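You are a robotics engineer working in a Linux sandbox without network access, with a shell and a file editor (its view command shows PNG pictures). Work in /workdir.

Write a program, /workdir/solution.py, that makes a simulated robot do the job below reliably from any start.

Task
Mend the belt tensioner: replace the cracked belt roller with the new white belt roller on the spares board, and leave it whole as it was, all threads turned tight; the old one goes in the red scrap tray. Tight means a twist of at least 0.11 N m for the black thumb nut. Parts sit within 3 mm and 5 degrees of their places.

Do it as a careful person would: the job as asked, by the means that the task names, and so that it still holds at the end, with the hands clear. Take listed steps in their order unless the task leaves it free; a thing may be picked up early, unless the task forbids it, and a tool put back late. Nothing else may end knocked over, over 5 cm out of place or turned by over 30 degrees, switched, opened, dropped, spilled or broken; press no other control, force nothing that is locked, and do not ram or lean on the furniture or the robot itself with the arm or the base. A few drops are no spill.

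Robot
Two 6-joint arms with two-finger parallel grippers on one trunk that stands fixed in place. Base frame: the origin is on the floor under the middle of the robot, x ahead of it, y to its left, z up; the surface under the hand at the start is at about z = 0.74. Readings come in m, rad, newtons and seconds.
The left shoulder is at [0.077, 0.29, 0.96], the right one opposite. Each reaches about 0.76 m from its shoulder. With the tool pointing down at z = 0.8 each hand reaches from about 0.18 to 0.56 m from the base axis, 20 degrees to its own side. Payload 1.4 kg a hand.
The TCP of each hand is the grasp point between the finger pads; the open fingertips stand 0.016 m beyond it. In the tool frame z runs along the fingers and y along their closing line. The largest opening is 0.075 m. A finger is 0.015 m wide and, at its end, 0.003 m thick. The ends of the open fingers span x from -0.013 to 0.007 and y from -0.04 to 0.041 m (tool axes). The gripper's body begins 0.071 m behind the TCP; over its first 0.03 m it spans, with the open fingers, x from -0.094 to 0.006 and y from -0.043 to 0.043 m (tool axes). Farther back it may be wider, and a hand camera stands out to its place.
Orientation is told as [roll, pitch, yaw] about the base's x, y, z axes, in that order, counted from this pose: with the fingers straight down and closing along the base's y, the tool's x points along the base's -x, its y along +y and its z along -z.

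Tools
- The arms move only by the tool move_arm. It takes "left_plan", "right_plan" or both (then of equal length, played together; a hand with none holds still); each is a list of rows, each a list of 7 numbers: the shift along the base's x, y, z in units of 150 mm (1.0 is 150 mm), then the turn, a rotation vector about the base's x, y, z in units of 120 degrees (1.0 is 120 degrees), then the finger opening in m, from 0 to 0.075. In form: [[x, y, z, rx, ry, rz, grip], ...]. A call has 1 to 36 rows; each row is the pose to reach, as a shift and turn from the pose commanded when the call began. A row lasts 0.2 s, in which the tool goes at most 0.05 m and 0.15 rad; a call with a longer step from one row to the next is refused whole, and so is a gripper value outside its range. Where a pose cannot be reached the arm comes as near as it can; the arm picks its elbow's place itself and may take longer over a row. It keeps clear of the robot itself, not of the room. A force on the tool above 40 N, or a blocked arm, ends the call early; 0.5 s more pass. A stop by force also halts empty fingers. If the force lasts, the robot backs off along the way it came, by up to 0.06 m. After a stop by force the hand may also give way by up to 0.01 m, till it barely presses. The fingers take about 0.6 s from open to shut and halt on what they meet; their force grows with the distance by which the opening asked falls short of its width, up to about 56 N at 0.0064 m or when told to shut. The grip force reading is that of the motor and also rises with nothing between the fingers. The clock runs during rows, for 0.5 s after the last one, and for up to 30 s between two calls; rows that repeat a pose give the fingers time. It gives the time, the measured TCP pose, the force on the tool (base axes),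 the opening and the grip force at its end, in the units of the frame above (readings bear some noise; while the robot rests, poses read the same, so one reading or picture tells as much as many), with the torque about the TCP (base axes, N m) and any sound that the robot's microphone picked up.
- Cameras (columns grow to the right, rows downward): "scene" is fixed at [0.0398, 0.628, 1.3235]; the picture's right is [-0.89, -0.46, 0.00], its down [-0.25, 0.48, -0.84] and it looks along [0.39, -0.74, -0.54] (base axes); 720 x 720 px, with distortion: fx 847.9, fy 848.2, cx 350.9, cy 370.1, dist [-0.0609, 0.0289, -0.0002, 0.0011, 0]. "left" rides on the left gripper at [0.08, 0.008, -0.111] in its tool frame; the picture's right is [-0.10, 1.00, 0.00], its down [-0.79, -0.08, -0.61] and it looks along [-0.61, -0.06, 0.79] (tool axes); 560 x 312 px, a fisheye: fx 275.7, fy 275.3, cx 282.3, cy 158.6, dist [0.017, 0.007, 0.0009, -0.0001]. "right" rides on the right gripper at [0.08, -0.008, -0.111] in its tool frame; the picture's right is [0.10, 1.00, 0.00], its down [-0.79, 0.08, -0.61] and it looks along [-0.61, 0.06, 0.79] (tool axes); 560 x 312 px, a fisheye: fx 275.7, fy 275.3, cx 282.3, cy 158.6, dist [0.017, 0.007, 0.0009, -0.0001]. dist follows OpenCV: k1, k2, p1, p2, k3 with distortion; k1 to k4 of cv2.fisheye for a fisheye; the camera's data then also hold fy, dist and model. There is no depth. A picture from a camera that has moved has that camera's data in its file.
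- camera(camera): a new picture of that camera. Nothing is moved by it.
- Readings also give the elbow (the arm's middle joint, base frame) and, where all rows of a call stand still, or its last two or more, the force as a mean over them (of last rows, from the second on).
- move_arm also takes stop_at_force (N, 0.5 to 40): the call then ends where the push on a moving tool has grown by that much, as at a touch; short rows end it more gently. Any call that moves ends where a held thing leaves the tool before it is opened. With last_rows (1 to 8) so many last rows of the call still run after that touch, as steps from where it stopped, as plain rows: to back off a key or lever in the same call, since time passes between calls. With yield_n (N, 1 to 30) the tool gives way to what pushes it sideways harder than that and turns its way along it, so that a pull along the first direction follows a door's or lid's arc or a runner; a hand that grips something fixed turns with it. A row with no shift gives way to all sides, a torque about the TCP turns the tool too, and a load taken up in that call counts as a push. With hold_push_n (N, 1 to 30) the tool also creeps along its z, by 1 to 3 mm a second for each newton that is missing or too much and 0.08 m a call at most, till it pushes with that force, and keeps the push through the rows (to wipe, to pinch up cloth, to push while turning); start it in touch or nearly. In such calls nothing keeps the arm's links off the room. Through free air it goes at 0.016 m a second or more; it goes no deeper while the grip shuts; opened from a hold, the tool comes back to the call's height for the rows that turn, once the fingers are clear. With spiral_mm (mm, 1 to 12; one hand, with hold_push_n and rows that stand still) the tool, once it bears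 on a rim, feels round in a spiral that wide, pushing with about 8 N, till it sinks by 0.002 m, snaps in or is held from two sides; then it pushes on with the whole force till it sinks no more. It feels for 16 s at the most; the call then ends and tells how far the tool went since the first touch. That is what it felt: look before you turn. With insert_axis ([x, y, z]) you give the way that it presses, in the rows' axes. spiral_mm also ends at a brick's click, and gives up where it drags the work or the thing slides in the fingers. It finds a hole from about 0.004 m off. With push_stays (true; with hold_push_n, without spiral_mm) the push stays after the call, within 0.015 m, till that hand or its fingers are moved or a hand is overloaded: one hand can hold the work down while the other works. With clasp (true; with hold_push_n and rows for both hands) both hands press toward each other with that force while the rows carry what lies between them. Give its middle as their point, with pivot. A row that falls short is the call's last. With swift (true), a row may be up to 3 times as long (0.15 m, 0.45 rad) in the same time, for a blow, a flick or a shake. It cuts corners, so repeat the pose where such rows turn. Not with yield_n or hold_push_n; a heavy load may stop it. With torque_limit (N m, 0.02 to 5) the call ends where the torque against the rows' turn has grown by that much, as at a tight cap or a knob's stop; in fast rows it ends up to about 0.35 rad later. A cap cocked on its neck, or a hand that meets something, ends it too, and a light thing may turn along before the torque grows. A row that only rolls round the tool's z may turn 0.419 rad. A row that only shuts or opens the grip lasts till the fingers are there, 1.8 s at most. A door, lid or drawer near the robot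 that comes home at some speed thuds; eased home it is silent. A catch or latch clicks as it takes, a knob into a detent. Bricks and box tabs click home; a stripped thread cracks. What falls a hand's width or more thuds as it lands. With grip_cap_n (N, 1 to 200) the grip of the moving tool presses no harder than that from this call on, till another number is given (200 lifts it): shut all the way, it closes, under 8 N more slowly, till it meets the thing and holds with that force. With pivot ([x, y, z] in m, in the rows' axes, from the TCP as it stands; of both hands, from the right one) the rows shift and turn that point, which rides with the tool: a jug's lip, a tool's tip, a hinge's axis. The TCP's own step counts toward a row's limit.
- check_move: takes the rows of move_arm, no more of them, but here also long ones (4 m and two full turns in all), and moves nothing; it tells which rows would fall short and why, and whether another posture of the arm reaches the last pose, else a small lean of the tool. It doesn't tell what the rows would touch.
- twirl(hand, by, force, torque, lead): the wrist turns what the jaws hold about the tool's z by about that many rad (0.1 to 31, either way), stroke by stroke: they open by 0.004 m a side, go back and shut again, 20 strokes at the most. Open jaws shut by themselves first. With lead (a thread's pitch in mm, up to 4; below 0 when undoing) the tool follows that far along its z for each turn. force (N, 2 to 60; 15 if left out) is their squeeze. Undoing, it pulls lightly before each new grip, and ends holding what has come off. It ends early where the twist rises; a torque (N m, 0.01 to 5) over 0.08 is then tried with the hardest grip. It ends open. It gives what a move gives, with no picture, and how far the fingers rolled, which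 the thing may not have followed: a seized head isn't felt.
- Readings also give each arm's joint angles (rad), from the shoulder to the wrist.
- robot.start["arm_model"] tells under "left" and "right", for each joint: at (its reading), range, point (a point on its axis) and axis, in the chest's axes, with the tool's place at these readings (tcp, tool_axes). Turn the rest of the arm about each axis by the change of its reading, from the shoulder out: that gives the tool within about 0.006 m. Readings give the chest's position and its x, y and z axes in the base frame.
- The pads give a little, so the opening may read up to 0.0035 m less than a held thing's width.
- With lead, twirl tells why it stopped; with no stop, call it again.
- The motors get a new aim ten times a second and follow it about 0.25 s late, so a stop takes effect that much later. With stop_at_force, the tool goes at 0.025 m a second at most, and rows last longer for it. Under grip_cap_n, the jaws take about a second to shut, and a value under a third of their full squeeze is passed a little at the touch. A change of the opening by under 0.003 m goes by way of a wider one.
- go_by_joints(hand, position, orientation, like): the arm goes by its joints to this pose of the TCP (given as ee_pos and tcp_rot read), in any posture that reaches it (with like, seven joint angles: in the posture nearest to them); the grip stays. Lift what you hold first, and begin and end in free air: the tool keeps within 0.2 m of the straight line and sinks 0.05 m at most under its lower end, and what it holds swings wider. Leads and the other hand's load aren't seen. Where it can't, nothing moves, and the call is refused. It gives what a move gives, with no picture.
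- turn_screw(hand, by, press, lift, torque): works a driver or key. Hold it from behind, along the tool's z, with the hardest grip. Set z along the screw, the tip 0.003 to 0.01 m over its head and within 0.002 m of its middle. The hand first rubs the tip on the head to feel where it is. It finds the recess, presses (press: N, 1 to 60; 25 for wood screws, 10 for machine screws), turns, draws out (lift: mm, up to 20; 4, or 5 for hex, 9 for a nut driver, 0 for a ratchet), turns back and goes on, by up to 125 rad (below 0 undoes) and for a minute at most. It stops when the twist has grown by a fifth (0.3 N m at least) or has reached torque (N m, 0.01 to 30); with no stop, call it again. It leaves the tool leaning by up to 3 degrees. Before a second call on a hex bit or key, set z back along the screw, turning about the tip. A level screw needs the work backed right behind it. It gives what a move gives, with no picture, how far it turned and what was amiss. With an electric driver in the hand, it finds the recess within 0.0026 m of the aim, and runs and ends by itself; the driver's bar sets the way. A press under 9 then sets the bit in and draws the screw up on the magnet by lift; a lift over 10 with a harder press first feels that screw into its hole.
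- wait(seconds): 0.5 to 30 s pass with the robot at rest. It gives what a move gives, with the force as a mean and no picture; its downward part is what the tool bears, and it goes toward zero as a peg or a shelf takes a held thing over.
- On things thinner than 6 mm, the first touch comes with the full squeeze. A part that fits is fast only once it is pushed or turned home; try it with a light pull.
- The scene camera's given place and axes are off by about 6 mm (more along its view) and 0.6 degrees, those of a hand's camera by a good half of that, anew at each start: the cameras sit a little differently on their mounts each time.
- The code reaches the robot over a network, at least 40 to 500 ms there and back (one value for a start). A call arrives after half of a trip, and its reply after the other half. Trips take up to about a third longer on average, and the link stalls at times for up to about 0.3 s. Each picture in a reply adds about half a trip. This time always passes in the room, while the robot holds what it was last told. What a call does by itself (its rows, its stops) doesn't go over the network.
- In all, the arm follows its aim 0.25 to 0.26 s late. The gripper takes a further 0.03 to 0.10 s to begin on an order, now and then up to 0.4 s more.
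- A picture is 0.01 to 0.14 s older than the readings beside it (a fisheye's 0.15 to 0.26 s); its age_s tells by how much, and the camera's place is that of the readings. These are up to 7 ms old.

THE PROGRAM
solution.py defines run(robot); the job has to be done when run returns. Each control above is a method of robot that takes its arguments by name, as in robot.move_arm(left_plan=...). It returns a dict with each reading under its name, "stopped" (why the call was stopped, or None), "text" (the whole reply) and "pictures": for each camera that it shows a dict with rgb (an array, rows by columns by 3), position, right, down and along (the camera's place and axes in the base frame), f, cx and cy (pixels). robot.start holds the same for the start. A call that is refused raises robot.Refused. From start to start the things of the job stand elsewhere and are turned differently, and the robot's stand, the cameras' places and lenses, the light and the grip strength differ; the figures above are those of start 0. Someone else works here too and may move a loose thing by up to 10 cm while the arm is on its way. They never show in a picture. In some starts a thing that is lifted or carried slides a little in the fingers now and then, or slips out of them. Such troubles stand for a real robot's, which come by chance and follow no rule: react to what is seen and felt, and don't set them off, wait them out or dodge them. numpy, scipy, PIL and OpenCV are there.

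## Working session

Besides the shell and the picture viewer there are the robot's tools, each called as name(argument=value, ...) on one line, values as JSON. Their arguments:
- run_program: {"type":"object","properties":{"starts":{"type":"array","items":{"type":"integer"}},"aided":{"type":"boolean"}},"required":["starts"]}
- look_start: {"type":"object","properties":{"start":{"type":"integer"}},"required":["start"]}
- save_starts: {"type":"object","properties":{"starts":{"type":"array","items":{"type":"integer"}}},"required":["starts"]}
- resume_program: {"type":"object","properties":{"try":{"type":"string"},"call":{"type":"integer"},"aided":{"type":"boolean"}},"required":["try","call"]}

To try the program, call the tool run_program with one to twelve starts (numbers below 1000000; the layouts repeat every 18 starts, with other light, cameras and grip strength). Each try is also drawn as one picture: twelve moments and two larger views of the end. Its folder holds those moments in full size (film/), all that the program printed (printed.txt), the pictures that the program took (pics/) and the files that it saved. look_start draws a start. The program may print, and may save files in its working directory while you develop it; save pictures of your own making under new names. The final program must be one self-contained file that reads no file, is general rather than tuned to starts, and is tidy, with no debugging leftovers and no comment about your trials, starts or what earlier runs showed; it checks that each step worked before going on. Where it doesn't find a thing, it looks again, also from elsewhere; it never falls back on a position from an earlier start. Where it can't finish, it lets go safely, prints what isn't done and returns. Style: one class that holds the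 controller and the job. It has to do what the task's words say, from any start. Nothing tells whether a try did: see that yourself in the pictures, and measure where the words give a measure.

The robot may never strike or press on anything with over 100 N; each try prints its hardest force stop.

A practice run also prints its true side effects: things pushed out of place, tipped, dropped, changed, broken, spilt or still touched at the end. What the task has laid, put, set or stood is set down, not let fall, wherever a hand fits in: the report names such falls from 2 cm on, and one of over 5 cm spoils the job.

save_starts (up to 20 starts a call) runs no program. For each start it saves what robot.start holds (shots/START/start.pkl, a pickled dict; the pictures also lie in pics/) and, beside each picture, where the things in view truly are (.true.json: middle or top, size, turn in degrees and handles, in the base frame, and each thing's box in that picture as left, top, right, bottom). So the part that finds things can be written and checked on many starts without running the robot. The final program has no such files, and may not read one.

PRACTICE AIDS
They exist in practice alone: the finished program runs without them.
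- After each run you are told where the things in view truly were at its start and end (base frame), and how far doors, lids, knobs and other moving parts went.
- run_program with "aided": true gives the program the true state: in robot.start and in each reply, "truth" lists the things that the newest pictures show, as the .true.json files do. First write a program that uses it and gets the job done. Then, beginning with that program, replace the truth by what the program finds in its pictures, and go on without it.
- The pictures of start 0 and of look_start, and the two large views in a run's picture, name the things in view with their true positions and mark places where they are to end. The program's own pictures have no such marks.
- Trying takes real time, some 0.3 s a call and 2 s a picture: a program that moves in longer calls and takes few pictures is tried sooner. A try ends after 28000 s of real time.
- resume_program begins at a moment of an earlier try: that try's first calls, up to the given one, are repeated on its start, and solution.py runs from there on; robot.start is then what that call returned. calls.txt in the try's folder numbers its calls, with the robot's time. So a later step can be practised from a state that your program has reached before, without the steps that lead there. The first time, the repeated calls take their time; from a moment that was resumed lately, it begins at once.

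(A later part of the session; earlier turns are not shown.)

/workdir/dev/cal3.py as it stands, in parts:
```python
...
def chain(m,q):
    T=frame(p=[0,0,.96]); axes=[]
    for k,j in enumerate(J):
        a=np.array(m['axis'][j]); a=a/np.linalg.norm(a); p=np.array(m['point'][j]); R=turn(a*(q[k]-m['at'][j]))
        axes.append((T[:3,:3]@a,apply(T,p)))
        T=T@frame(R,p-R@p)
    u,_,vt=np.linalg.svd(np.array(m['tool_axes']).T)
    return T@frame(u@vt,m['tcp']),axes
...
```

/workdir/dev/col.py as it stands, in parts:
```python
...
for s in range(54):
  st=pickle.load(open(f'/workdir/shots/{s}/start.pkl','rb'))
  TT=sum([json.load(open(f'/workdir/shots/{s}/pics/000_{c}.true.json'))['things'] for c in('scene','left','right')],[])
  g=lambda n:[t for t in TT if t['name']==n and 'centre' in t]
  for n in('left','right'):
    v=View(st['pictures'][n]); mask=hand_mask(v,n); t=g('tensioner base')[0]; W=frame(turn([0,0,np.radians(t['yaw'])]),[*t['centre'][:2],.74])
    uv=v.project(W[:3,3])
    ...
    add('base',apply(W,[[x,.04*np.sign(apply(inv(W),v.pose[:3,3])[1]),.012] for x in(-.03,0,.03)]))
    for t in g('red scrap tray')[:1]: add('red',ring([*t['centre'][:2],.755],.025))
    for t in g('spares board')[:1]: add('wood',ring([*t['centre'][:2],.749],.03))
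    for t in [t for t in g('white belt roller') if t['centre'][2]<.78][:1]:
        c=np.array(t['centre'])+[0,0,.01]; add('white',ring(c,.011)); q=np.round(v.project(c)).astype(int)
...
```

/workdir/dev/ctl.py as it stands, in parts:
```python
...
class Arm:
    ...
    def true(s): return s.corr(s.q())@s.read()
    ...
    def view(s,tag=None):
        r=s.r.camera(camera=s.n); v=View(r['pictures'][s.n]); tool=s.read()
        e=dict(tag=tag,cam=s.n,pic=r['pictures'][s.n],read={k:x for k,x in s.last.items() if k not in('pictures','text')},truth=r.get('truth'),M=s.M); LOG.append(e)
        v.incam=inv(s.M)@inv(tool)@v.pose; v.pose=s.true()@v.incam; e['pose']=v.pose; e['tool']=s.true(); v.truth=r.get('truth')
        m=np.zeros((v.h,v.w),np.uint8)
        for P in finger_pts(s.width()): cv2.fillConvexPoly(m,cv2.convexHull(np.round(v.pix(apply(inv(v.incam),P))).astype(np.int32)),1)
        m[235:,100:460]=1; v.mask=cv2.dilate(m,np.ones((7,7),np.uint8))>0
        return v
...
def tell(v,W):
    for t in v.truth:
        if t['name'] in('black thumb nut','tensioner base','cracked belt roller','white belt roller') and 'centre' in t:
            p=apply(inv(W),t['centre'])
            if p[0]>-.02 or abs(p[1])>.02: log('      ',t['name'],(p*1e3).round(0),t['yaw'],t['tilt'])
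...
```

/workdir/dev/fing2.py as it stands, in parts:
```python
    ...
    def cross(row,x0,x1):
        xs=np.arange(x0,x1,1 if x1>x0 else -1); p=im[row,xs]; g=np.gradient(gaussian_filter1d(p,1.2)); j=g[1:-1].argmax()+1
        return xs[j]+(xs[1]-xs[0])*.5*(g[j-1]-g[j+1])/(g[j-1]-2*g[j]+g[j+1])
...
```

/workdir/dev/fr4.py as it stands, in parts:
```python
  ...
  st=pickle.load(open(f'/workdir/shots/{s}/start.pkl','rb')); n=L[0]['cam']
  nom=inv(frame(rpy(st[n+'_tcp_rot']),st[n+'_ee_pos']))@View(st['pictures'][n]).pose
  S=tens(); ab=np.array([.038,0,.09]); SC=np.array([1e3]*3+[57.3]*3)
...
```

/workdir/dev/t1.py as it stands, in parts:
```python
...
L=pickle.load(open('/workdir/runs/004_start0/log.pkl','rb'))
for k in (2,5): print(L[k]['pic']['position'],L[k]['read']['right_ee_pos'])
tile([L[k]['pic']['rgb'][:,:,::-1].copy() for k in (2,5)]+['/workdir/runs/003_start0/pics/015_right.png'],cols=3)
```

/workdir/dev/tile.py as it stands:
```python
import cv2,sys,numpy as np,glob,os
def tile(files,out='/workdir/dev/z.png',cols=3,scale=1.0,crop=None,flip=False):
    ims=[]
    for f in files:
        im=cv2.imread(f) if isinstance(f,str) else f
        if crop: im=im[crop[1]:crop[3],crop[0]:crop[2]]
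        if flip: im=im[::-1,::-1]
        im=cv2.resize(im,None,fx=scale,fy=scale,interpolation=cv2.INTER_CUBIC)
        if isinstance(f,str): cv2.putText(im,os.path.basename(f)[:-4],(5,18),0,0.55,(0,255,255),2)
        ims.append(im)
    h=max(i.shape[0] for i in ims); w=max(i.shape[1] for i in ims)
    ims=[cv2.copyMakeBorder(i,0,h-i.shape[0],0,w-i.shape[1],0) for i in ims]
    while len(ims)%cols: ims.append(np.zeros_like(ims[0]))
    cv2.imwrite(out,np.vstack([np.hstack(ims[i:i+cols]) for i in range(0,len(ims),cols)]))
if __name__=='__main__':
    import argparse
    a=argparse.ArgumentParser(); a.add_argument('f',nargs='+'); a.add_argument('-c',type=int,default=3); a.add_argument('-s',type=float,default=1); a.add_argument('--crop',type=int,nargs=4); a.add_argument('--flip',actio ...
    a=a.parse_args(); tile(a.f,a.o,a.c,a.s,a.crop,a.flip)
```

View /workdir/dev/z.png

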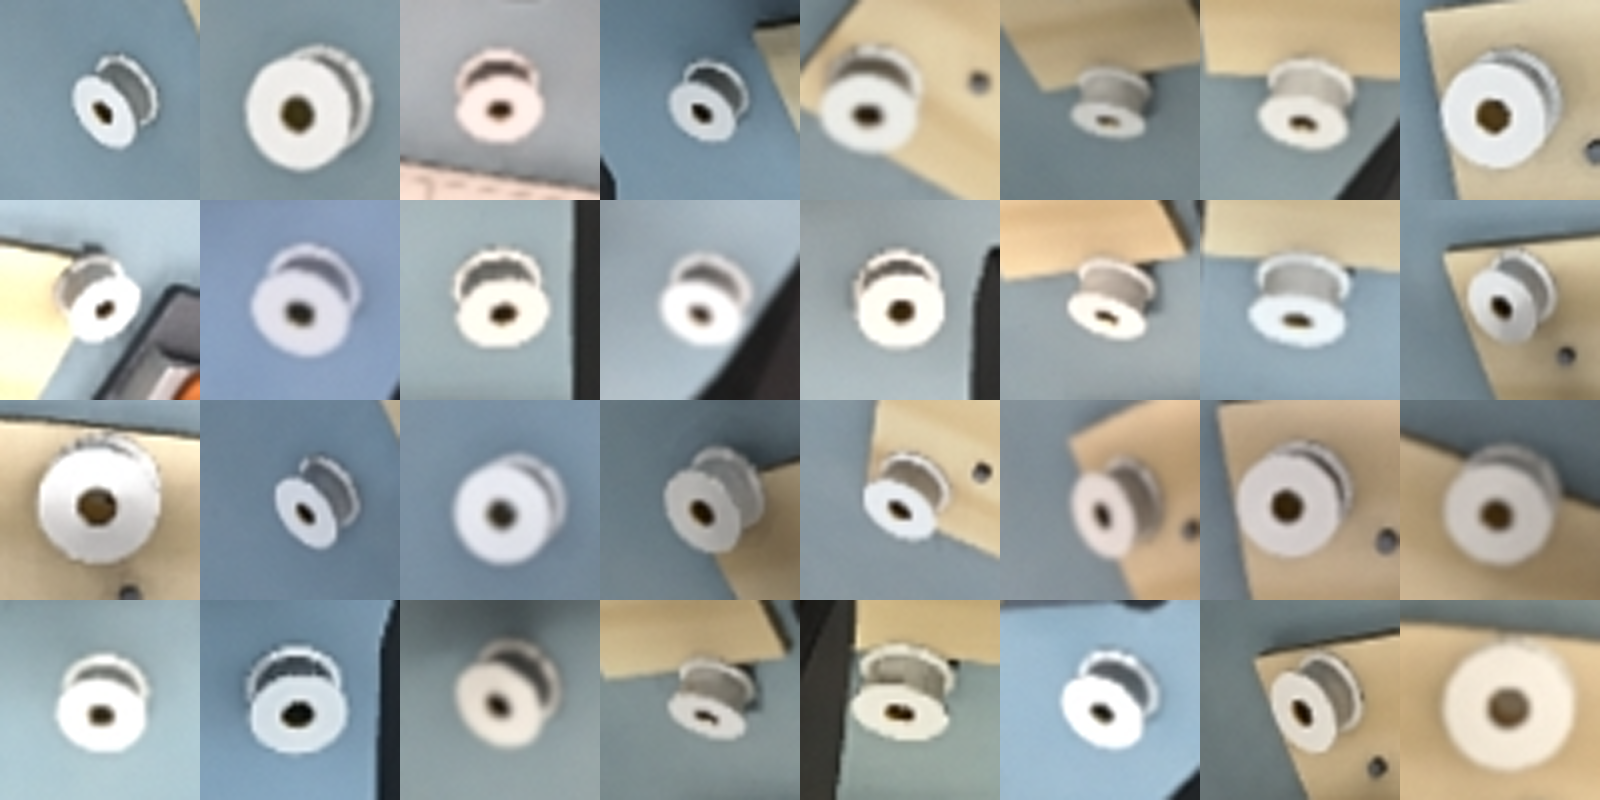

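```bash
mkdir -p /workdir/dev && cd /workdir && cat > dev/job.py <<'EOF'
"""Mend the belt tensioner: swap its cracked roller for the new one.

The arms' readings are off by centimetres, so the hand cameras guide every step.
Edge models of the things are fitted to the pictures, and each sight of the
tensioner also refines an error model of the arm that looked.

Lengths are in m and angles in rad. A pose is a 4 x 4 matrix in the base frame;
a thing's own frame stands on the middle of its underside.
"""
from collections import namedtuple
from functools import lru_cache, partial
from types import SimpleNamespace

import cv2
import numpy as np
from numpy.linalg import inv, norm
from scipy.ndimage import distance_transform_edt, gaussian_filter1d, maximum_filter
from scipy.spatial.transform import Rotation

DEG = np.pi / 180
ORIGIN = np.zeros(3)
UP = np.array([0.0, 0.0, 1.0])
FINGERS_DOWN = np.diag([-1.0, 1.0, -1.0])

# ---------------------------------------------------------------- the things

# An upright prism with a rounded rectangular outline. Where it has a cue, its
# outline is sought in pictures: cue . rgb is greater inside than outside.
Solid = namedtuple("Solid", "x y half_x half_y radius bottom top cue weight front",
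                   defaults=(None, 1.0, True))
# A thing is searched for by the colour and shape of its patch, then fitted by its solids.
Thing = namedtuple("Thing", "name colour patch solids")


def disc(x, y, radius, *rest):
    return Solid(x, y, radius, radius, radius, *rest)


def stacked(solids, x, z):
    return tuple(s._replace(x=x, bottom=s.bottom + z, top=s.top + z) for s in solids)


ANY, DARK, BLUE, NOT_BLUE = (0, 0, 0), (-0.33, -0.33, -0.33), (0, 0, 1), (0, 0, -1)
RED, NOT_RED, YELLOW, GREY = (1, -1, 0), (-1, 0, 0), (1, 0, -1), (0.95, -1.05, -0.05)

# Mean and spread of log(r / g), log(b / g) and log(g), all relative to the table.
TABLE_COLOUR = (0, 0, -0.05), (0.05, 0.05, 0.3)
ORANGE = (0.57, -0.62, -0.15), (0.13, 0.15, 0.4)
SCARLET = (1.0, -0.1, -0.8), (0.2, 0.15, 0.5)
WOOD = (0.19, -0.26, 0.15), (0.06, 0.07, 0.3)
WHITE = (0.08, -0.05, 0.42), (0.08, 0.08, 0.2)
BROWN = (0.2, -0.35, -0.25), (0.08, 0.1, 0.35)
BLACK = (0.09, -0.03, -1.1), (0.1, 0.1, 0.35)

TABLE_Z = 0.74
POST_X = 0.038        # the cracked roller's post, along the tensioner
ROLLER_SEAT = 0.043   # heights on that post, above the table
NUT_SEAT = 0.064      # also the top of the shoulder that the roller slides over
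STUD_TOP = 0.073
THREAD_LENGTH = 0.0065
PITCH = 0.001
TIGHT_TWIST = 0.11

SPOOL = (disc(0, 0, 0.018, 0, 0.0025), disc(0, 0, 0.015, 0.0025, 0.0175),
         disc(0, 0, 0.018, 0.0175, 0.02))
NEW_ROLLER = Thing("white roller", WHITE, disc(0, 0, 0.018, 0, 0.018), SPOOL + (
    disc(0, 0, 0.018, 0.0025, 0.0025, BLUE, 0.5), disc(0, 0, 0.018, 0.02, 0.02, ANY),
    disc(0, 0, 0.0055, 0.02, 0.02, NOT_BLUE)))
OLD_ROLLER = Thing("cracked roller", BROWN, disc(0, 0, 0.02, 0, 0.012), (
    disc(0, 0, 0.018, 0, 0.0025, ANY), SPOOL[1], SPOOL[2],
    disc(0, 0, 0.018, 0.02, 0.02, ANY), disc(0, 0, 0.0055, 0.02, 0.02, DARK, 0.5)))
NUT = Thing("thumb nut", BLACK, disc(0, 0, 0.014, 0, 0.01), (
    disc(0, 0, 0.008, 0, 0.0047), disc(0, 0, 0.0128, 0.0047, 0.016, DARK, 0.7),
    disc(0, 0, 0.005, 0.0163, 0.0163, YELLOW)))
PLATE = Solid(0, 0, 0.0619, 0.0219, 0.008, 0.0338, 0.04, RED)
TENSIONER = Thing("tensioner", ORANGE, PLATE, (
    Solid(0, 0, 0.08, 0.05, 0.005, 0, 0.0117, GREY, 0.3, False),
    Solid(0, 0, 0.075, 0.02, 0.001, 0.012, 0.034), PLATE,
    disc(0, -0.012, 0.004, 0.0406, 0.0406, NOT_RED), disc(0, 0.012, 0.004, 0.0406, 0.0406, NOT_RED),
    *stacked(SPOOL, -POST_X, ROLLER_SEAT), *stacked(NUT.solids, -POST_X, NUT_SEAT),
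    disc(POST_X, 0, 0.018, 0.04, 0.063), disc(POST_X, 0, 0.013, 0.063, 0.087)))
TRAY = Thing("scrap tray", SCARLET, Solid(0, 0, 0.065, 0.055, 0.005, 0, 0.018),
             (Solid(0, 0, 0.065, 0.055, 0.005, 0, 0.03, RED),))
TRAY_FLOOR = 0.004
TRAY_WALLS = (Solid(0, 0, 0.065, 0.055, 0, 0, TRAY_FLOOR),
              *(Solid(x, 0, 0.003, 0.055, 0, 0, 0.03) for x in (-0.062, 0.062)),
              *(Solid(0, y, 0.065, 0.003, 0, 0, 0.03) for y in (-0.052, 0.052)))
BOARD = Thing("spares board", WOOD, Solid(0, 0, 0.055, 0.055, 0.001, 0, 0.009),
              (Solid(0, 0, 0.055, 0.055, 0.001, 0.009, 0.009, YELLOW),
               Solid(0, 0, 0.055, 0.055, 0.001, 0, 0.009), disc(0, 0, 0.004, 0.009, 0.015)))

# How a part is held: its width, the grasp point's height on it, the squeeze and the opening.
Hold = namedtuple("Hold", "width height force opening")
HOLDS = {NUT: Hold(0.0256, 0.0125, 25, 0.042), NEW_ROLLER: Hold(0.036, 0.017, 45, 0.056),
         OLD_ROLLER: Hold(0.036, 0.017, 45, 0.056)}

# ---------------------------------------------------------------- the hands

FULLY_OPEN = 0.075
GRASP_POINT = np.array([-0.001, 0.0, 0.007])
LEANS = np.arange(5, 41, 5) * DEG       # of the fingers, away from the robot
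SWINGS = np.arange(-90, 91, 10) * DEG   # of the hand, from straight out
# Silhouettes of the left hand's two open fingers in mm: the outer edge as
# (thickness, z) at x = 6, the pad's slanted edge as (x, z). The right hand mirrors them.
FINGER_BACKS = {
    -1: [(3.23, 11.91), (4.56, 4.55), (6.05, -4.11), (7.53, -11.97), (10.54, -19.24),
         (14.73, -29.2), (18.52, -38.26)],
    1: [(4.13, 8.21), (5.64, 0.04), (7.02, -8.7), (9.73, -17.07), (13.05, -24.63),
        (17.28, -34.87), (21.24, -44.32)]}
FINGER_PADS = {
    -1: [(-4.27, 15.05), (-6.32, 13.55), (-11.16, 8.05), (-15.79, 3.05), (-20.87, -3.95),
         (-24.8, -9.97), (-30.79, -18.96)],
    1: [(-2.85, 13.7), (-5.4, 12.18), (-10.08, 6.66), (-14.91, 1.65), (-19.51, -5.36),
        (-22.85, -11.36), (-28.14, -20.36)]}
# Places to look from, for the left hand: x, y, height above the table, lean, heading.
LOOKOUTS = [(0.27, 0.16, 0.25, 0, 0), (0.30, 0.05, 0.24, 0, -15 * DEG),
            (0.30, 0.30, 0.25, 0, -10 * DEG), (0.42, 0.14, 0.25, -10 * DEG, -15 * DEG),
            (0.26, 0.12, 0.23, -25 * DEG, -30 * DEG)]
PARKING = (0.28, 0.36, 0.26, 0, 0)

# The table as a map of square cells.
CELL = 0.002
MAP_X, MAP_Y = np.meshgrid(np.arange(0.12, 0.76, CELL), np.arange(-0.56, 0.56, CELL), indexing="ij")
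MAP = np.dstack([MAP_X, MAP_Y])

Setback = type("Setback", (Exception,), {"__doc__": "A step went wrong and has to be begun again."})

# ---------------------------------------------------------------- geometry


def turn(vector):
    return cv2.Rodrigues(np.array(vector, float))[0]


def frame(axes=np.eye(3), origin=ORIGIN):
    pose = np.eye(4)
    pose[:3, :3], pose[:3, 3] = axes, origin
    return pose


def carry(pose, points):
    return np.asarray(points) @ pose[:3, :3].T + pose[:3, 3]


def raised(pose, height):
    return frame(origin=height * UP) @ pose


def moved(pose, step, about=ORIGIN):
    """The pose shifted by step[:3] and turned by step[3:] about a point of its own frame."""
    axes, pivot = turn(step[3:]), carry(pose, about)
    return frame(axes, pivot - axes @ pivot + step[:3]) @ pose


def gap(goal, pose, about=ORIGIN):
    """The step with which moved() takes the pose to the goal."""
    return np.r_[carry(goal, about) - carry(pose, about),
                 Rotation.from_matrix(goal[:3, :3] @ pose[:3, :3].T).as_rotvec()]


def slant(pose):
    return np.arccos(np.clip(pose[2, 2], -1, 1))


def swivel(start, end):
    """The least rotation from one unit vector to another."""
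    axis = np.cross(start, end)
    return turn(axis / (norm(axis) + 1e-12) * np.arctan2(norm(axis), start @ end))


def hand_axes(lean, heading):
    return turn(heading * UP) @ turn([0, -lean, 0]) @ FINGERS_DOWN


def line(start, end, pace=0.03):
    step = gap(end, start)
    count = int(np.ceil(max(norm(step[:3]) / pace, norm(step[3:]) / 0.12, 1)))
    return [moved(start, step * k / count) for k in range(1, count + 1)]


def forward(chain, joints):
    """The tool's pose at these joint angles, and the joints' axes and points."""
    pose, axes, points = np.eye(4), [], []
    for axis, point, angle in zip(chain.axes, chain.points, joints - chain.zero):
        axes.append(pose[:3, :3] @ axis)
        points.append(carry(pose, point))
        rotation = turn(axis * angle)
        pose = pose @ frame(rotation, point - rotation @ point)
    return pose @ chain.tool, np.array(axes), np.array(points)


def backward(chain, goal, joints):
    """Joint angles that bring the tool as near to the goal as it comes, and the rest of the way."""
    for _ in range(14):
        pose, axes, points = forward(chain, joints)
        miss = gap(goal, pose)
        if norm(miss) < 2e-4:
            break
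        rates = np.c_[np.cross(axes, pose[:3, 3] - points), axes].T
        step = rates.T @ np.linalg.solve(rates @ rates.T + 1e-5 * np.eye(6), miss)
        joints = joints + step * min(1, 0.5 / np.abs(step).max())
    return joints, norm(miss)


def finger_corners(opening):
    """The corners of the two fingers, in the tool frame."""
    corners = np.array([(7, 0, 16), (7, 4, 14), (-6, 0, 16), (-12, 0, 9), (-60, 0, -65),
                        (7, 25, -50), (7, 27, -70), (7, 0, -70)]) / 1000 + [0, opening / 2, 0]
    return corners, corners * [1, -1, 1]


@lru_cache(None)
def hand_points(opening):
    """Points all over the fingers, the gripper's body and its camera, in the tool frame."""
    parts = [np.linspace(corners[a], corners[b], 7) for corners in finger_corners(opening)
             for a, b in ((0, 7), (1, 5), (2, 4), (5, 6))]
    for xs, ys, zs in (((-0.094, 0.008), (-0.05, 0.05), (-0.1, -0.071)),
                       ((0.065, 0.108), (-0.025, 0.025), (-0.14, -0.098))):
        grid = np.meshgrid(np.linspace(*xs, 5), np.linspace(*ys, 5), zs)
        parts.append(np.stack(grid, -1).reshape(-1, 3))
    return np.vstack(parts)

# ---------------------------------------------------------------- solids and their edges


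def distance_beside(solid, points):
    """How far points lie outside the solid's outline, seen from above."""
    beyond = (np.abs(points[..., :2] - [solid.x, solid.y])
              - [solid.half_x - solid.radius, solid.half_y - solid.radius])
    return norm(np.maximum(beyond, 0), axis=-1) + np.minimum(beyond.max(-1), 0) - solid.radius


@lru_cache(None)
def outline(solid):
    """Points round the solid's outline, about 3 mm apart, and their outward normals."""
    straight = np.array([solid.half_x, solid.half_y]) - solid.radius
    arc_count = max(3, round(solid.radius * np.pi / 2 / 0.003))
    points, normals = [], []
    for k, signs in enumerate([(1, 1), (-1, 1), (-1, -1), (1, -1)]):
        angles = (k + (np.arange(arc_count) + 0.5) / arc_count) * np.pi / 2
        normals.append(np.c_[np.cos(angles), np.sin(angles)])
        points.append(straight * signs + solid.radius * normals[-1])
        length = 2 * straight[k % 2]
        count = round(length / 0.003)
        outward = np.array([np.cos((k + 1) * np.pi / 2), np.sin((k + 1) * np.pi / 2)])
        along = np.outer((np.arange(count) + 0.5) * length / max(count, 1), [-outward[1], outward[0]])
        normals.append(np.tile(outward, (count, 1)))
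        points.append(straight * signs + solid.radius * outward + along)
    flat = [(0, 0), (0, 1)]
    return np.pad(np.vstack(points) + [solid.x, solid.y], flat), np.pad(np.vstack(normals), flat)


def hides(solid, points, eye):
    """Which points the solid covers, seen from the eye."""
    rays = eye - points
    rise = np.where(np.abs(rays[:, 2:]) < 1e-6, 1e-6, rays[:, 2:])
    span = np.sort(([solid.bottom, solid.top + 0.0007] - points[:, 2:]) / rise, 1).clip(0, 1)
    steps = span[:, :1] + np.diff(span) * np.linspace(0.02, 1, 14)
    nearest = distance_beside(solid, points[:, None] + steps[..., None] * rays[:, None]).min(1)
    return (np.diff(span)[:, 0] > 1e-4) & (points[:, 2] < solid.top - 1e-4) & (nearest < 0.0007)


def solid_edges(solids, eye):
    """The visible edges, as rows of point, tangent, outward direction, cue and weight."""
    rows = []
    for solid in (s for s in solids if s.cue):
        points, normals = outline(solid)
        facing = (((eye - points) * normals).sum(1) > 0) & (solid.top > solid.bottom)
        points = points + np.outer(np.where(facing, solid.bottom, solid.top), UP)
        edges = np.c_[points, np.cross(UP, normals), normals][~facing | solid.front]
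        if solid.half_x == solid.radius and solid.top - solid.bottom > 0.005:
            sight = (eye - [solid.x, solid.y, 0]) * [1, 1, 0]
            angle = np.arccos(min(1, solid.radius / norm(sight)))
            for normal in (turn(sign * angle * UP) @ sight / norm(sight) for sign in (-1, 1)):
                foot = solid.radius * normal + [solid.x, solid.y, 0]
                heights = np.linspace(solid.bottom + 0.002, solid.top - 0.002, 4)
                edges = np.vstack([edges, [np.r_[foot + z * UP, UP, normal] for z in heights]])
        for other in solids:
            if other is not solid and other.top > other.bottom:
                edges = edges[~hides(other, edges[:, :3], eye)]
        rows.append(np.c_[edges, np.tile([*solid.cue, solid.weight], (len(edges), 1))])
    return np.vstack(rows)


def finger_edges(side):
    """The edges of a hand's open fingers, in the rows of solid_edges()."""
    rows = []
    for finger in (-1, 1):
        outward = np.array([0, side * finger, 0])
        back, pad = np.array(FINGER_BACKS[finger]) / 1000, np.array(FINGER_PADS[finger]) / 1000
        for corners, normal in ((np.outer(back[:, 1], UP) + np.outer(back[:, 0], outward)
                                 + [0.006, 0, 0], outward),
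                                (np.insert(pad, 1, 0, axis=1), -outward)):
            corners = corners + outward * FULLY_OPEN / 2
            for start, along in zip(corners, np.diff(corners, axis=0)):
                rows += [np.r_[start + along * share, along / norm(along), normal, DARK, 1]
                         for share in (0.125, 0.375, 0.625, 0.875)]
    return np.array(rows)

# ---------------------------------------------------------------- pictures


def make_view(picture):
    axes = Rotation.from_matrix(np.array([picture[k] for k in ("right", "down", "along")]).T)
    rgb = picture["rgb"].astype(np.float32)
    return SimpleNamespace(rgb=rgb, pose=frame(axes.as_matrix(), picture["position"]),
                           focal=np.array([picture["f"], picture["fy"]]), lens=picture["dist"],
                           centre=np.array([picture["cx"], picture["cy"]]),
                           blind=np.zeros(rgb.shape[:2], bool))


def project(view, points):
    """The pixels at which a fisheye view shows these points."""
    points = carry(inv(view.pose), points)
    off_axis = norm(points[..., :2], axis=-1, keepdims=True) + 1e-12
    angle = np.arctan2(off_axis, points[..., 2:])
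    angle = angle * np.polyval([*view.lens[::-1], 1], angle * angle)
    return points[..., :2] * angle / off_axis * view.focal + view.centre


def sample(image, pixels, outside=0):
    return cv2.remap(image, pixels.astype(np.float32), None, cv2.INTER_LINEAR,
                     borderValue=(outside,) * 3)


def covered(view, hulls, border=3):
    """The pixels covered by the convex hulls of these sets of points."""
    mask = np.zeros(view.blind.shape, np.uint8)
    for points in hulls:
        pixels = np.round(project(view, points)).astype(np.int32)
        cv2.fillConvexPoly(mask, cv2.convexHull(pixels), 1)
    return cv2.dilate(mask, np.ones((2 * border + 1,) * 2, np.uint8)) > 0


def hulls_of(solids, pose):
    return [carry(pose, np.vstack([outline(s)[0] + z * UP for z in (s.bottom, s.top)])) for s in solids]


def blinded(view, hulls, border=3):
    """The view with whatever lies within these hulls left out."""
    return SimpleNamespace(**{**vars(view), "blind": view.blind | covered(view, hulls, border)})


def likeness(view, colour):
    """How well each pixel matches the colour, from 0 to 1."""
    red, green, blue = np.moveaxis(np.log((view.rgb + 8) / (view.table + 8)), 2, 0)
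    off = (np.dstack([red - green, blue - green, green]) - colour[0]) / colour[1]
    return np.exp(-0.5 * (off ** 2).sum(2)).astype(np.float32)


def mapped(view, image, z):
    """The image laid on the map at this height, and the cells that the view shows."""
    pixels = project(view, np.dstack([MAP, np.full(MAP_X.shape, z)]))
    return sample(image, pixels), sample(view.blind.astype(np.float32), pixels, 1) < 0.01


def candidates(view, thing, table, count=4):
    """Upright poses at which the view shows most of the thing's colour and shape."""
    patch = thing.patch
    like, shown = mapped(view, likeness(view, thing.colour), table + patch.top)
    like = np.where(shown, np.minimum(2 * like, 1), 0.25).astype(np.float32)
    cells = np.arange(-(size := int((np.hypot(patch.half_x, patch.half_y) + 0.016) / CELL)), size + 1)
    grid = np.dstack(np.meshgrid(cells, cells, indexing="ij")) * CELL
    headings = [0] if patch.radius == patch.half_x else np.arange(-180, 0, 9) * DEG
    scores = []
    for heading in headings:
        distance = distance_beside(patch, grid @ turn(heading * UP)[:2, :2])
        inside, round_it = distance < 0, (distance > 0.005) & (distance < 0.016)
        scores.append(cv2.filter2D(like, -1, inside / inside.sum() - round_it / round_it.sum()))
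    best = np.max(scores, 0)
    peaks = np.argwhere((best == maximum_filter(best, size)) & (best > 0.15))
    return [frame(turn(headings[np.argmax([s[i, j] for s in scores])] * UP), [*MAP[i, j], table])
            for i, j in sorted(peaks, key=lambda peak: -best[tuple(peak)])[:count]]


def edges_in_view(view, edges_from, pose):
    """The model's edge points that the view shows, with their pixels and picture normals."""
    edges = edges_from(carry(inv(pose), view.pose[:3, 3]))
    pixels, along, outward = (project(view, carry(pose, edges[:, :3] + 1e-4 * step))
                              for step in (0, edges[:, 3:6], edges[:, 6:9]))
    normals = (along - pixels)[:, ::-1] * [1, -1]
    normals *= np.sign((normals * (outward - pixels)).sum(1, keepdims=True))
    normals /= norm(normals, axis=1, keepdims=True) + 1e-12
    limit = np.array(view.blind.shape[::-1]) - 4
    column, row = np.round(pixels).clip(0, limit).astype(int).T
    shown = (pixels > 3).all(1) & (pixels < limit).all(1) & ~view.blind[row, column]
    return edges[shown], pixels[shown], normals[shown]


def contrast(slopes, cues):
    """How strongly colour slopes, taken outward across edges, speak for the edges' cues."""
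    return np.where(cues.any(-1), -(slopes * cues).sum(-1), 0.5 * norm(slopes, axis=-1))


def slide_onto(view, edges_from, pose, reach):
    """The pose, slid across the picture by up to so many pixels to where its edges show best."""
    edges, pixels, normals = edges_in_view(view, edges_from, pose)
    if not len(edges):
        return pose
    smooth = cv2.GaussianBlur(view.rgb, (0, 0), 1.5)
    across, down = (np.pad(np.gradient(smooth, axis=axis) * ~view.blind[..., None],
                           [(reach, reach), (reach, reach), (0, 0)]) for axis in (1, 0))
    score = 0
    for edge, (column, row), normal in zip(edges, np.round(pixels).astype(int), normals):
        window = np.s_[row:row + 2 * reach + 1, column:column + 2 * reach + 1]
        slopes = across[window] * normal[0] + down[window] * normal[1]
        score = score + edge[12] * contrast(slopes, edge[9:12]).clip(-2, 5)
    shift = np.array(np.unravel_index(score.argmax(), score.shape))[::-1] - reach
    middle = carry(pose, edges[:, :3].mean(0))
    sideways = np.linalg.svd([middle - view.pose[:3, 3]])[2][1:]
    rates = (project(view, middle + 0.001 * sideways) - project(view, middle)) / 0.001
    return frame(origin=np.linalg.solve(rates.T, shift) @ sideways) @ pose


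def fit(view, edges_from, pose, spread, prior=None, about=ORIGIN, reaches=(8, 6, 4, 3, 2.5, 2.5)):
    """Fit a model's edges to the view, holding it to the prior pose within the spread.

    Gives the pose, the share of the edges that was found, their number and the
    information that they hold about the pose.
    """
    prior = pose if prior is None else prior
    stiffness = 1 / np.square(spread)
    for reach in reaches:
        edges, pixels, normals = edges_in_view(view, edges_from, pose)
        if len(edges) < 12:
            return SimpleNamespace(pose=pose, quality=0.0, count=0, information=np.diag(stiffness))
        steps = np.arange(-reach - 3, reach + 3.01, 0.5)
        lines = pixels[:, None] + steps[:, None] * normals[:, None]
        lines = lines.clip(1, np.array(view.blind.shape[::-1]) - 2)
        profiles = sum(sample(view.rgb, lines + side * normals[:, None, ::-1] * [1, -1])
                       for side in (-1, 0, 1)) / 3
        strength = contrast(2 * gaussian_filter1d(profiles, 1.4, axis=1, order=1), edges[:, None, 9:12])
        peaks = (strength == maximum_filter(strength, (1, 3))) & (np.abs(steps) <= reach)
        scores = np.where(peaks, strength * np.exp(-0.5 * (steps / reach) ** 2), 0)
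        rows, best = np.arange(len(edges)), scores.argmax(1).clip(1, len(steps) - 2)
        before, peak, after = (strength[rows, best + k] for k in (-1, 0, 1))
        offsets = steps[best] + (0.25 * (before - after)
                                 / np.minimum(before - 2 * peak + after, -1e-6)).clip(-0.5, 0.5)
        found = ((scores[rows, best] - 1) / 4).clip(0, 1)

        def misses(trial):
            return ((project(view, carry(trial, edges[:, :3])) - pixels) * normals).sum(1) - offsets

        for scale, power in ((0.5, 1), (0.22, 1), (0.22, 2), (0.22, 2)):
            miss = misses(pose)
            rates = np.array([misses(moved(pose, 1e-4 * e, about)) - miss for e in np.eye(6)]) / 1e-4
            weighted = rates * found * edges[:, 12] / (1 + (miss / (reach * scale)) ** 2) ** power
            information = weighted @ rates.T + np.diag(stiffness)
            pull = weighted @ miss + gap(pose, prior, about) * stiffness
            pose = moved(pose, -np.linalg.solve(information, pull), about)
    quality = np.average((np.abs(misses(pose)) < 1) & (found > 0.2), weights=edges[:, 12])
    return SimpleNamespace(pose=pose, quality=quality, count=len(edges), information=information)


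def fit_thing(view, thing, pose, spread, slide=0):
    """Fit a thing that is expected at the pose, first sliding it by up to so many pixels."""
    edges_from = partial(solid_edges, thing.solids)
    start = slide_onto(view, edges_from, pose, slide) if slide else pose
    return fit(view, edges_from, start, spread, pose, thing.patch.top * UP)


def spread_of(sideways, height, tilt, spin=0.2):
    return np.array([sideways, sideways, height, tilt, tilt, spin])
EOF
cat > dev/t2.py <<'EOF'
import sys,json,pickle,time; sys.path.insert(0,'/workdir/dev')
from job import *
from tile import tile
np.set_printoptions(suppress=True,linewidth=200)
def rpy(r): return Rotation.from_euler('xyz',r).as_matrix()@FINGERS_DOWN
def draw(view,thing,pose,im=None,scale=2):
    if im is None: im=cv2.resize(np.ascontiguousarray(view.rgb.astype(np.uint8)[:,:,::-1]),None,fx=scale,fy=scale,interpolation=cv2.INTER_CUBIC)
    e,uv,n=edges_in_view(view,partial(solid_edges,thing.solids),pose)
    for p in uv: cv2.circle(im,tuple(np.round(((p+.5)*scale-.5)*16).astype(int)),14,(0,255,0),-1,cv2.LINE_AA,4)
    return im
if __name__=='__main__':
  for s in range(int(sys.argv[1]),int(sys.argv[2])):
    st=pickle.load(open(f'/workdir/shots/{s}/start.pkl','rb'))
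    TT=sum([json.load(open(f'/workdir/shots/{s}/pics/000_{c}.true.json'))['things'] for c in('scene','left','right')],[])
    g=lambda n:[t for t in TT if t['name']==n and 'centre' in t]
    for n,side in(('left',1),('right',-1)):
        t0=time.time(); v=make_view(st['pictures'][n]); tool=frame(rpy(st[n+'_tcp_rot']),st[n+'_ee_pos']); v.pose=inv(tool)@v.pose
        E=finger_edges(side); f=fit(v,lambda eye:E,np.eye(4),np.r_[[.003]*3,[.004]*3],reaches=(12,8,5,3,2.5)); v.pose=tool@inv(f.pose)@v.pose
        body=np.array([[x,y,z] for x in(-.094,.008) for y in np.linspace(-.07,.07,5) for z in(-.058,-.1)])
        v=blinded(v,[carry(tool,c) for c in(*finger_corners(.075),body)])
        rgb,shown=mapped(v,v.rgb,.74); v.table=np.median(rgb[shown&(MAP_X>.2)&(MAP_X<.55)&(abs(MAP_Y)<.4)],0)
        out=f'{s} {n[0]} {f.quality:.2f} |'; t=g('tensioner base')[0]; W=frame(turn([0,0,np.radians(t['yaw'])]),[*t['centre'][:2],.74]); ok=False
        for c in candidates(v,TENSIONER,.74):
            r=fit_thing(v,TENSIONER,c,spread_of(.02,.02,.1),12); e=norm(r.pose[:2,3]-W[:2,3]); out+=f' T{"+" if e<.05 else "-"}{r.quality:.2f}/{r.count}'
            if e<.05 and r.quality>.6 and not ok: ok=True; T=r.pose
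        if ok:
            v.pose=W@inv(T)@v.pose; v=blinded(v,hulls_of(TENSIONER.solids,W))
            for th,nm in((TRAY,'red scrap tray'),(BOARD,'spares board'),(NEW_ROLLER,'white belt roller')):
                tr=[t for t in g(nm) if t['centre'][2]<.78]; out+=' |'
                for c in candidates(v,th,.74):
                    r=fit_thing(v,th,c,spread_of(.02,.006,.3 if th is NEW_ROLLER else .02),8); e=norm(r.pose[:2,3]-tr[0]['centre'][:2]) if tr else 9
                    out+=f' {"+%d:"%(e*1e3) if e<.04 else "-"}{r.quality:.2f}/{r.count}'+(f'/{slant(r.pose)/DEG:.0f}' if th is NEW_ROLLER else '')
        print(out)
EOF
time python3 dev/t2.py 0 20
```

```text
0 l 0.96 | T+0.99/177 T-0.43/158 | +3:0.95/131 -0.00/96 -0.00/103 | +12:0.98/156 -0.00/0 | -0.42/71/9 -0.47/33/10 -0.49/72/26 -0.70/72/42
0 r 0.99 | T+0.99/188 | +2:0.97/158 -0.00/110 -0.00/85 | +3:0.97/141 -0.00/28 -0.00/35 | -0.70/73/47 -0.41/55/19 -0.33/72/11 -0.74/71/44
1 l 1.00 | T-0.46/91 T-0.43/155 T-0.44/167 T+1.00/181 | +2:0.96/158 -0.00/99 | +8:0.97/156 -0.00/0 | +0:1.00/72/0 -0.63/72/28 -0.44/68/31 -0.55/71/28
1 r 0.99 | T+1.00/194 T-0.33/163 T-0.31/95 T-0.30/103 | +11:0.87/158 -0.00/91 | +1:1.00/156 -0.00/0 -0.00/67 | +0:0.98/67/1 -0.34/68/11 -0.78/72/46 -0.82/72/46
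2 l 0.97 | T-0.23/106 T+0.96/145 T-0.33/175 T-0.88/40 | +5:0.97/158 -0.00/112 | +22:1.00/95 | -0.73/64/33 -0.57/70/6 -0.63/73/21 -0.75/71/27
2 r 0.98 | T-0.41/152 T+0.92/39 | +31:0.97/158 | +19:0.89/131 | +19:0.89/65/5 -0.54/72/9 -0.70/55/39 -0.56/72/9
3 l 0.97 | T-0.28/148 T+1.00/201 T-0.22/161 T-0.30/83 | +2:0.94/142 -0.00/80 | +6:0.98/156 -0.00/0 -0.00/27 | -0.57/70/12 -0.47/69/12 -0.65/70/23 -0.58/60/21
3 r 0.94 | T+0.95/224 T-0.22/249 T-0.64/75 | +15:0.65/142 -0.16/58 | +3:0.99/156 | +1:0.99/68/2 -0.45/69/13 -0.76/64/28 -0.50/71/22
4 l 0.96 | T+1.00/203 | +7:1.00/88 | +4:0.96/75 | +0:1.00/70/0 -0.74/66/39 -0.71/64/40 -0.71/71/39
4 r 0.97 | T-0.48/50
5 l 0.97 | T+0.98/145 | +4:0.88/123 -0.00/79 | +5:0.89/122 -0.00/15 | +10:0.95/71/2 -0.50/71/11 -0.70/72/38 -0.49/53/14
5 r 0.98 | T+0.80/148 | +25:0.66/158 | +6:0.94/146 | +4:0.95/68/4 -0.24/42/1 -0.50/73/18 -0.39/72/14
6 l 1.00 | T-0.41/171 T-0.34/138 T-0.28/140 T+1.00/175 | +2:0.95/138 -0.00/102 | +8:0.92/156 -0.00/13 | -0.45/71/15 -0.50/74/43 +4:1.00/72/22 -0.70/41/40
6 r 0.97 | T-0.35/158 T+0.98/231 T-0.48/135 | +6:1.00/158 -0.00/90 | +1:0.92/156 -0.00/0 -0.00/18 | +1:1.00/67/22 -0.48/71/32 -0.53/69/12 -0.48/72/36
7 l 0.92 | T-0.32/165 T-0.40/156 T-0.40/114 T+1.00/103 | +5:1.00/128 -0.00/84 | +7:0.95/156 -0.00/0 | +6:1.00/70/1 -0.57/71/6 -0.66/73/44 -0.71/71/47
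7 r 1.00 | T-0.28/138 T+1.00/162 T-0.17/121 | +1:0.99/158 -0.00/76 | +2:0.99/156 -0.00/0 | +6:1.00/65/1 -0.50/72/24 -0.33/71/3 -0.40/72/12
8 l 1.00 | T+0.99/230 T-0.52/95 T-0.24/107 | +4:0.93/148 | +10:0.88/156 | +9:0.98/71/2 -0.54/71/16 -0.42/72/25 -0.63/72/32
8 r 1.00 | T+1.00/208 T-0.29/126 | +16:0.61/158 | +1:0.90/136 | +4:0.97/66/1 -0.46/72/9 -0.50/71/21 -0.30/69/3
9 l 0.96 | T-0.28/154 T-0.42/37 T+0.98/92 | +4:0.95/132 -0.00/89 | +9:0.99/144 | +2:1.00/70/1 -0.42/71/20 -0.73/59/41 -0.41/68/27
9 r 0.98 | T+0.40/83
10 l 0.98 | T-0.36/126 T-0.22/144 T+0.99/107 | +2:0.94/137 | +15:0.89/156 | -0.62/71/27 +6:0.97/69/2 -0.72/72/38 -0.72/73/33
10 r 1.00 | T-0.49/140 T-0.40/105 T+0.97/151 | +13:0.42/149 -0.14/98 | | -0.27/71/3 -0.72/71/46 +7:0.90/59/3 -0.37/71/24
11 l 1.00 | T+0.99/196 T-0.40/157 T-0.29/127 | +3:0.78/158 -0.00/120 | +11:0.96/156 -0.00/25 -0.10/51 | -0.43/70/13 -0.45/71/17 -0.80/72/43 -0.48/70/13
11 r 1.00 | T+1.00/138 | +11:0.99/156 -0.00/101 | +6:0.96/113 -0.00/17 | -0.47/72/8 -0.72/72/25 -0.34/68/8 -0.37/71/3
12 l 1.00 | T+1.00/260 | +1:0.93/149 -0.00/85 | +6:0.99/156 -0.00/0 -0.00/21 | -0.78/65/10 -0.25/64/30 -0.43/71/21 -0.35/68/10
12 r 1.00 | T+0.98/227 | +37:0.65/158 -0.00/68 | +0:0.99/131 -0.00/13 -0.00/29 | -0.72/56/42 +0:1.00/70/1 -0.72/71/42 -0.70/72/42
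13 l 0.99 | T-0.26/143 T+1.00/196 | +4:0.94/131 -0.00/113 | +9:0.96/156 -0.00/41 -0.00/32 | -0.61/72/33 -0.52/69/31 -0.55/72/36 -0.78/72/48
13 r 1.00 | T+1.00/202 | +11:0.65/147 -0.00/0 | +2:0.99/156 -0.00/0 -0.00/25 | +2:0.98/68/1 -0.72/71/44 -0.52/71/13 -0.72/72/41
14 l 0.96 | T+1.00/125 | +3:0.95/121 -0.00/78 | +8:0.98/126 -0.00/23 | +0:1.00/70/0 -0.51/47/20 -0.32/66/12 -0.13/60/4
14 r 0.98 | T+1.00/40 | +9:1.00/117 | +13:0.98/113 | +8:1.00/67/1 -0.35/58/8 -0.53/61/29 -0.52/72/22
15 l 0.98 | T-0.24/247 T+0.99/151 T-0.30/103 T-0.46/83 | +2:0.95/129 | +7:0.94/147 | -0.55/71/9 -0.50/72/22 +3:1.00/71/17 -0.38/72/17
15 r 0.92 | T+1.00/129 | +32:0.70/158 | +3:0.92/127 | -0.71/71/45 -0.25/68/14 -0.72/72/45 +2:1.00/71/19
16 l 1.00 | T+1.00/170 T-0.59/92 | +13:0.69/123 -0.00/106 -0.00/96 | +7:0.99/139 -0.00/0 | -0.47/69/14 -0.58/73/33 -0.70/65/36 -0.38/68/12
16 r 0.97 | T+0.99/84 | +8:1.00/142 -0.00/92 | +8:0.98/83 -0.00/0 | +3:1.00/69/1 -0.37/69/30 -0.10/57/0 -0.14/71/5
17 l 1.00 | T-0.39/171 T+0.98/183 T-0.20/146 T-0.38/151 | +4:0.98/158 -0.00/81 | +12:0.97/156 | -0.57/71/8 +7:0.96/69/3 -0.47/73/38 -0.47/69/21
17 r 1.00 | T-0.56/88 T+1.00/188 T-0.62/149 | +5:1.00/158 -0.00/0 | +3:0.99/150 -0.00/31 -0.00/53 | +1:0.88/63/3 -0.42/70/5 -0.38/64/23 -0.44/58/3
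18 l 1.00 | T+0.99/186 T-0.46/167 T-0.24/129 | +5:0.98/130 -0.00/90 -0.00/119 | +10:0.97/156 -0.00/24 -0.00/45 | -0.50/71/6 -0.57/72/46 -0.72/62/42 -0.47/72/8
18 r 0.98 | T+1.00/145 | +5:1.00/158 -0.00/78 | +5:0.98/122 -0.00/30 | -0.57/51/10 -0.22/65/21 -0.66/71/42 -0.15/56/6
19 l 1.00 | T-0.47/168 T+1.00/181 T-0.31/130 T-0.45/142 | +7:0.75/158 -0.00/106 | +9:0.99/152 -0.00/0 | +1:0.99/72/0 -0.67/72/28 -0.79/74/52 -0.42/69/7
19 r 0.98 | T+1.00/201 T-0.32/240 T-0.14/246 | +12:0.94/158 -0.00/117 | +0:0.97/156 -0.00/46 -0.00/26 | +1:0.96/66/3 -0.43/69/8 -0.44/69/10 -0.36/68/4
real	0m43.869s
user	0m42.161s
sys	0m0.477s
```

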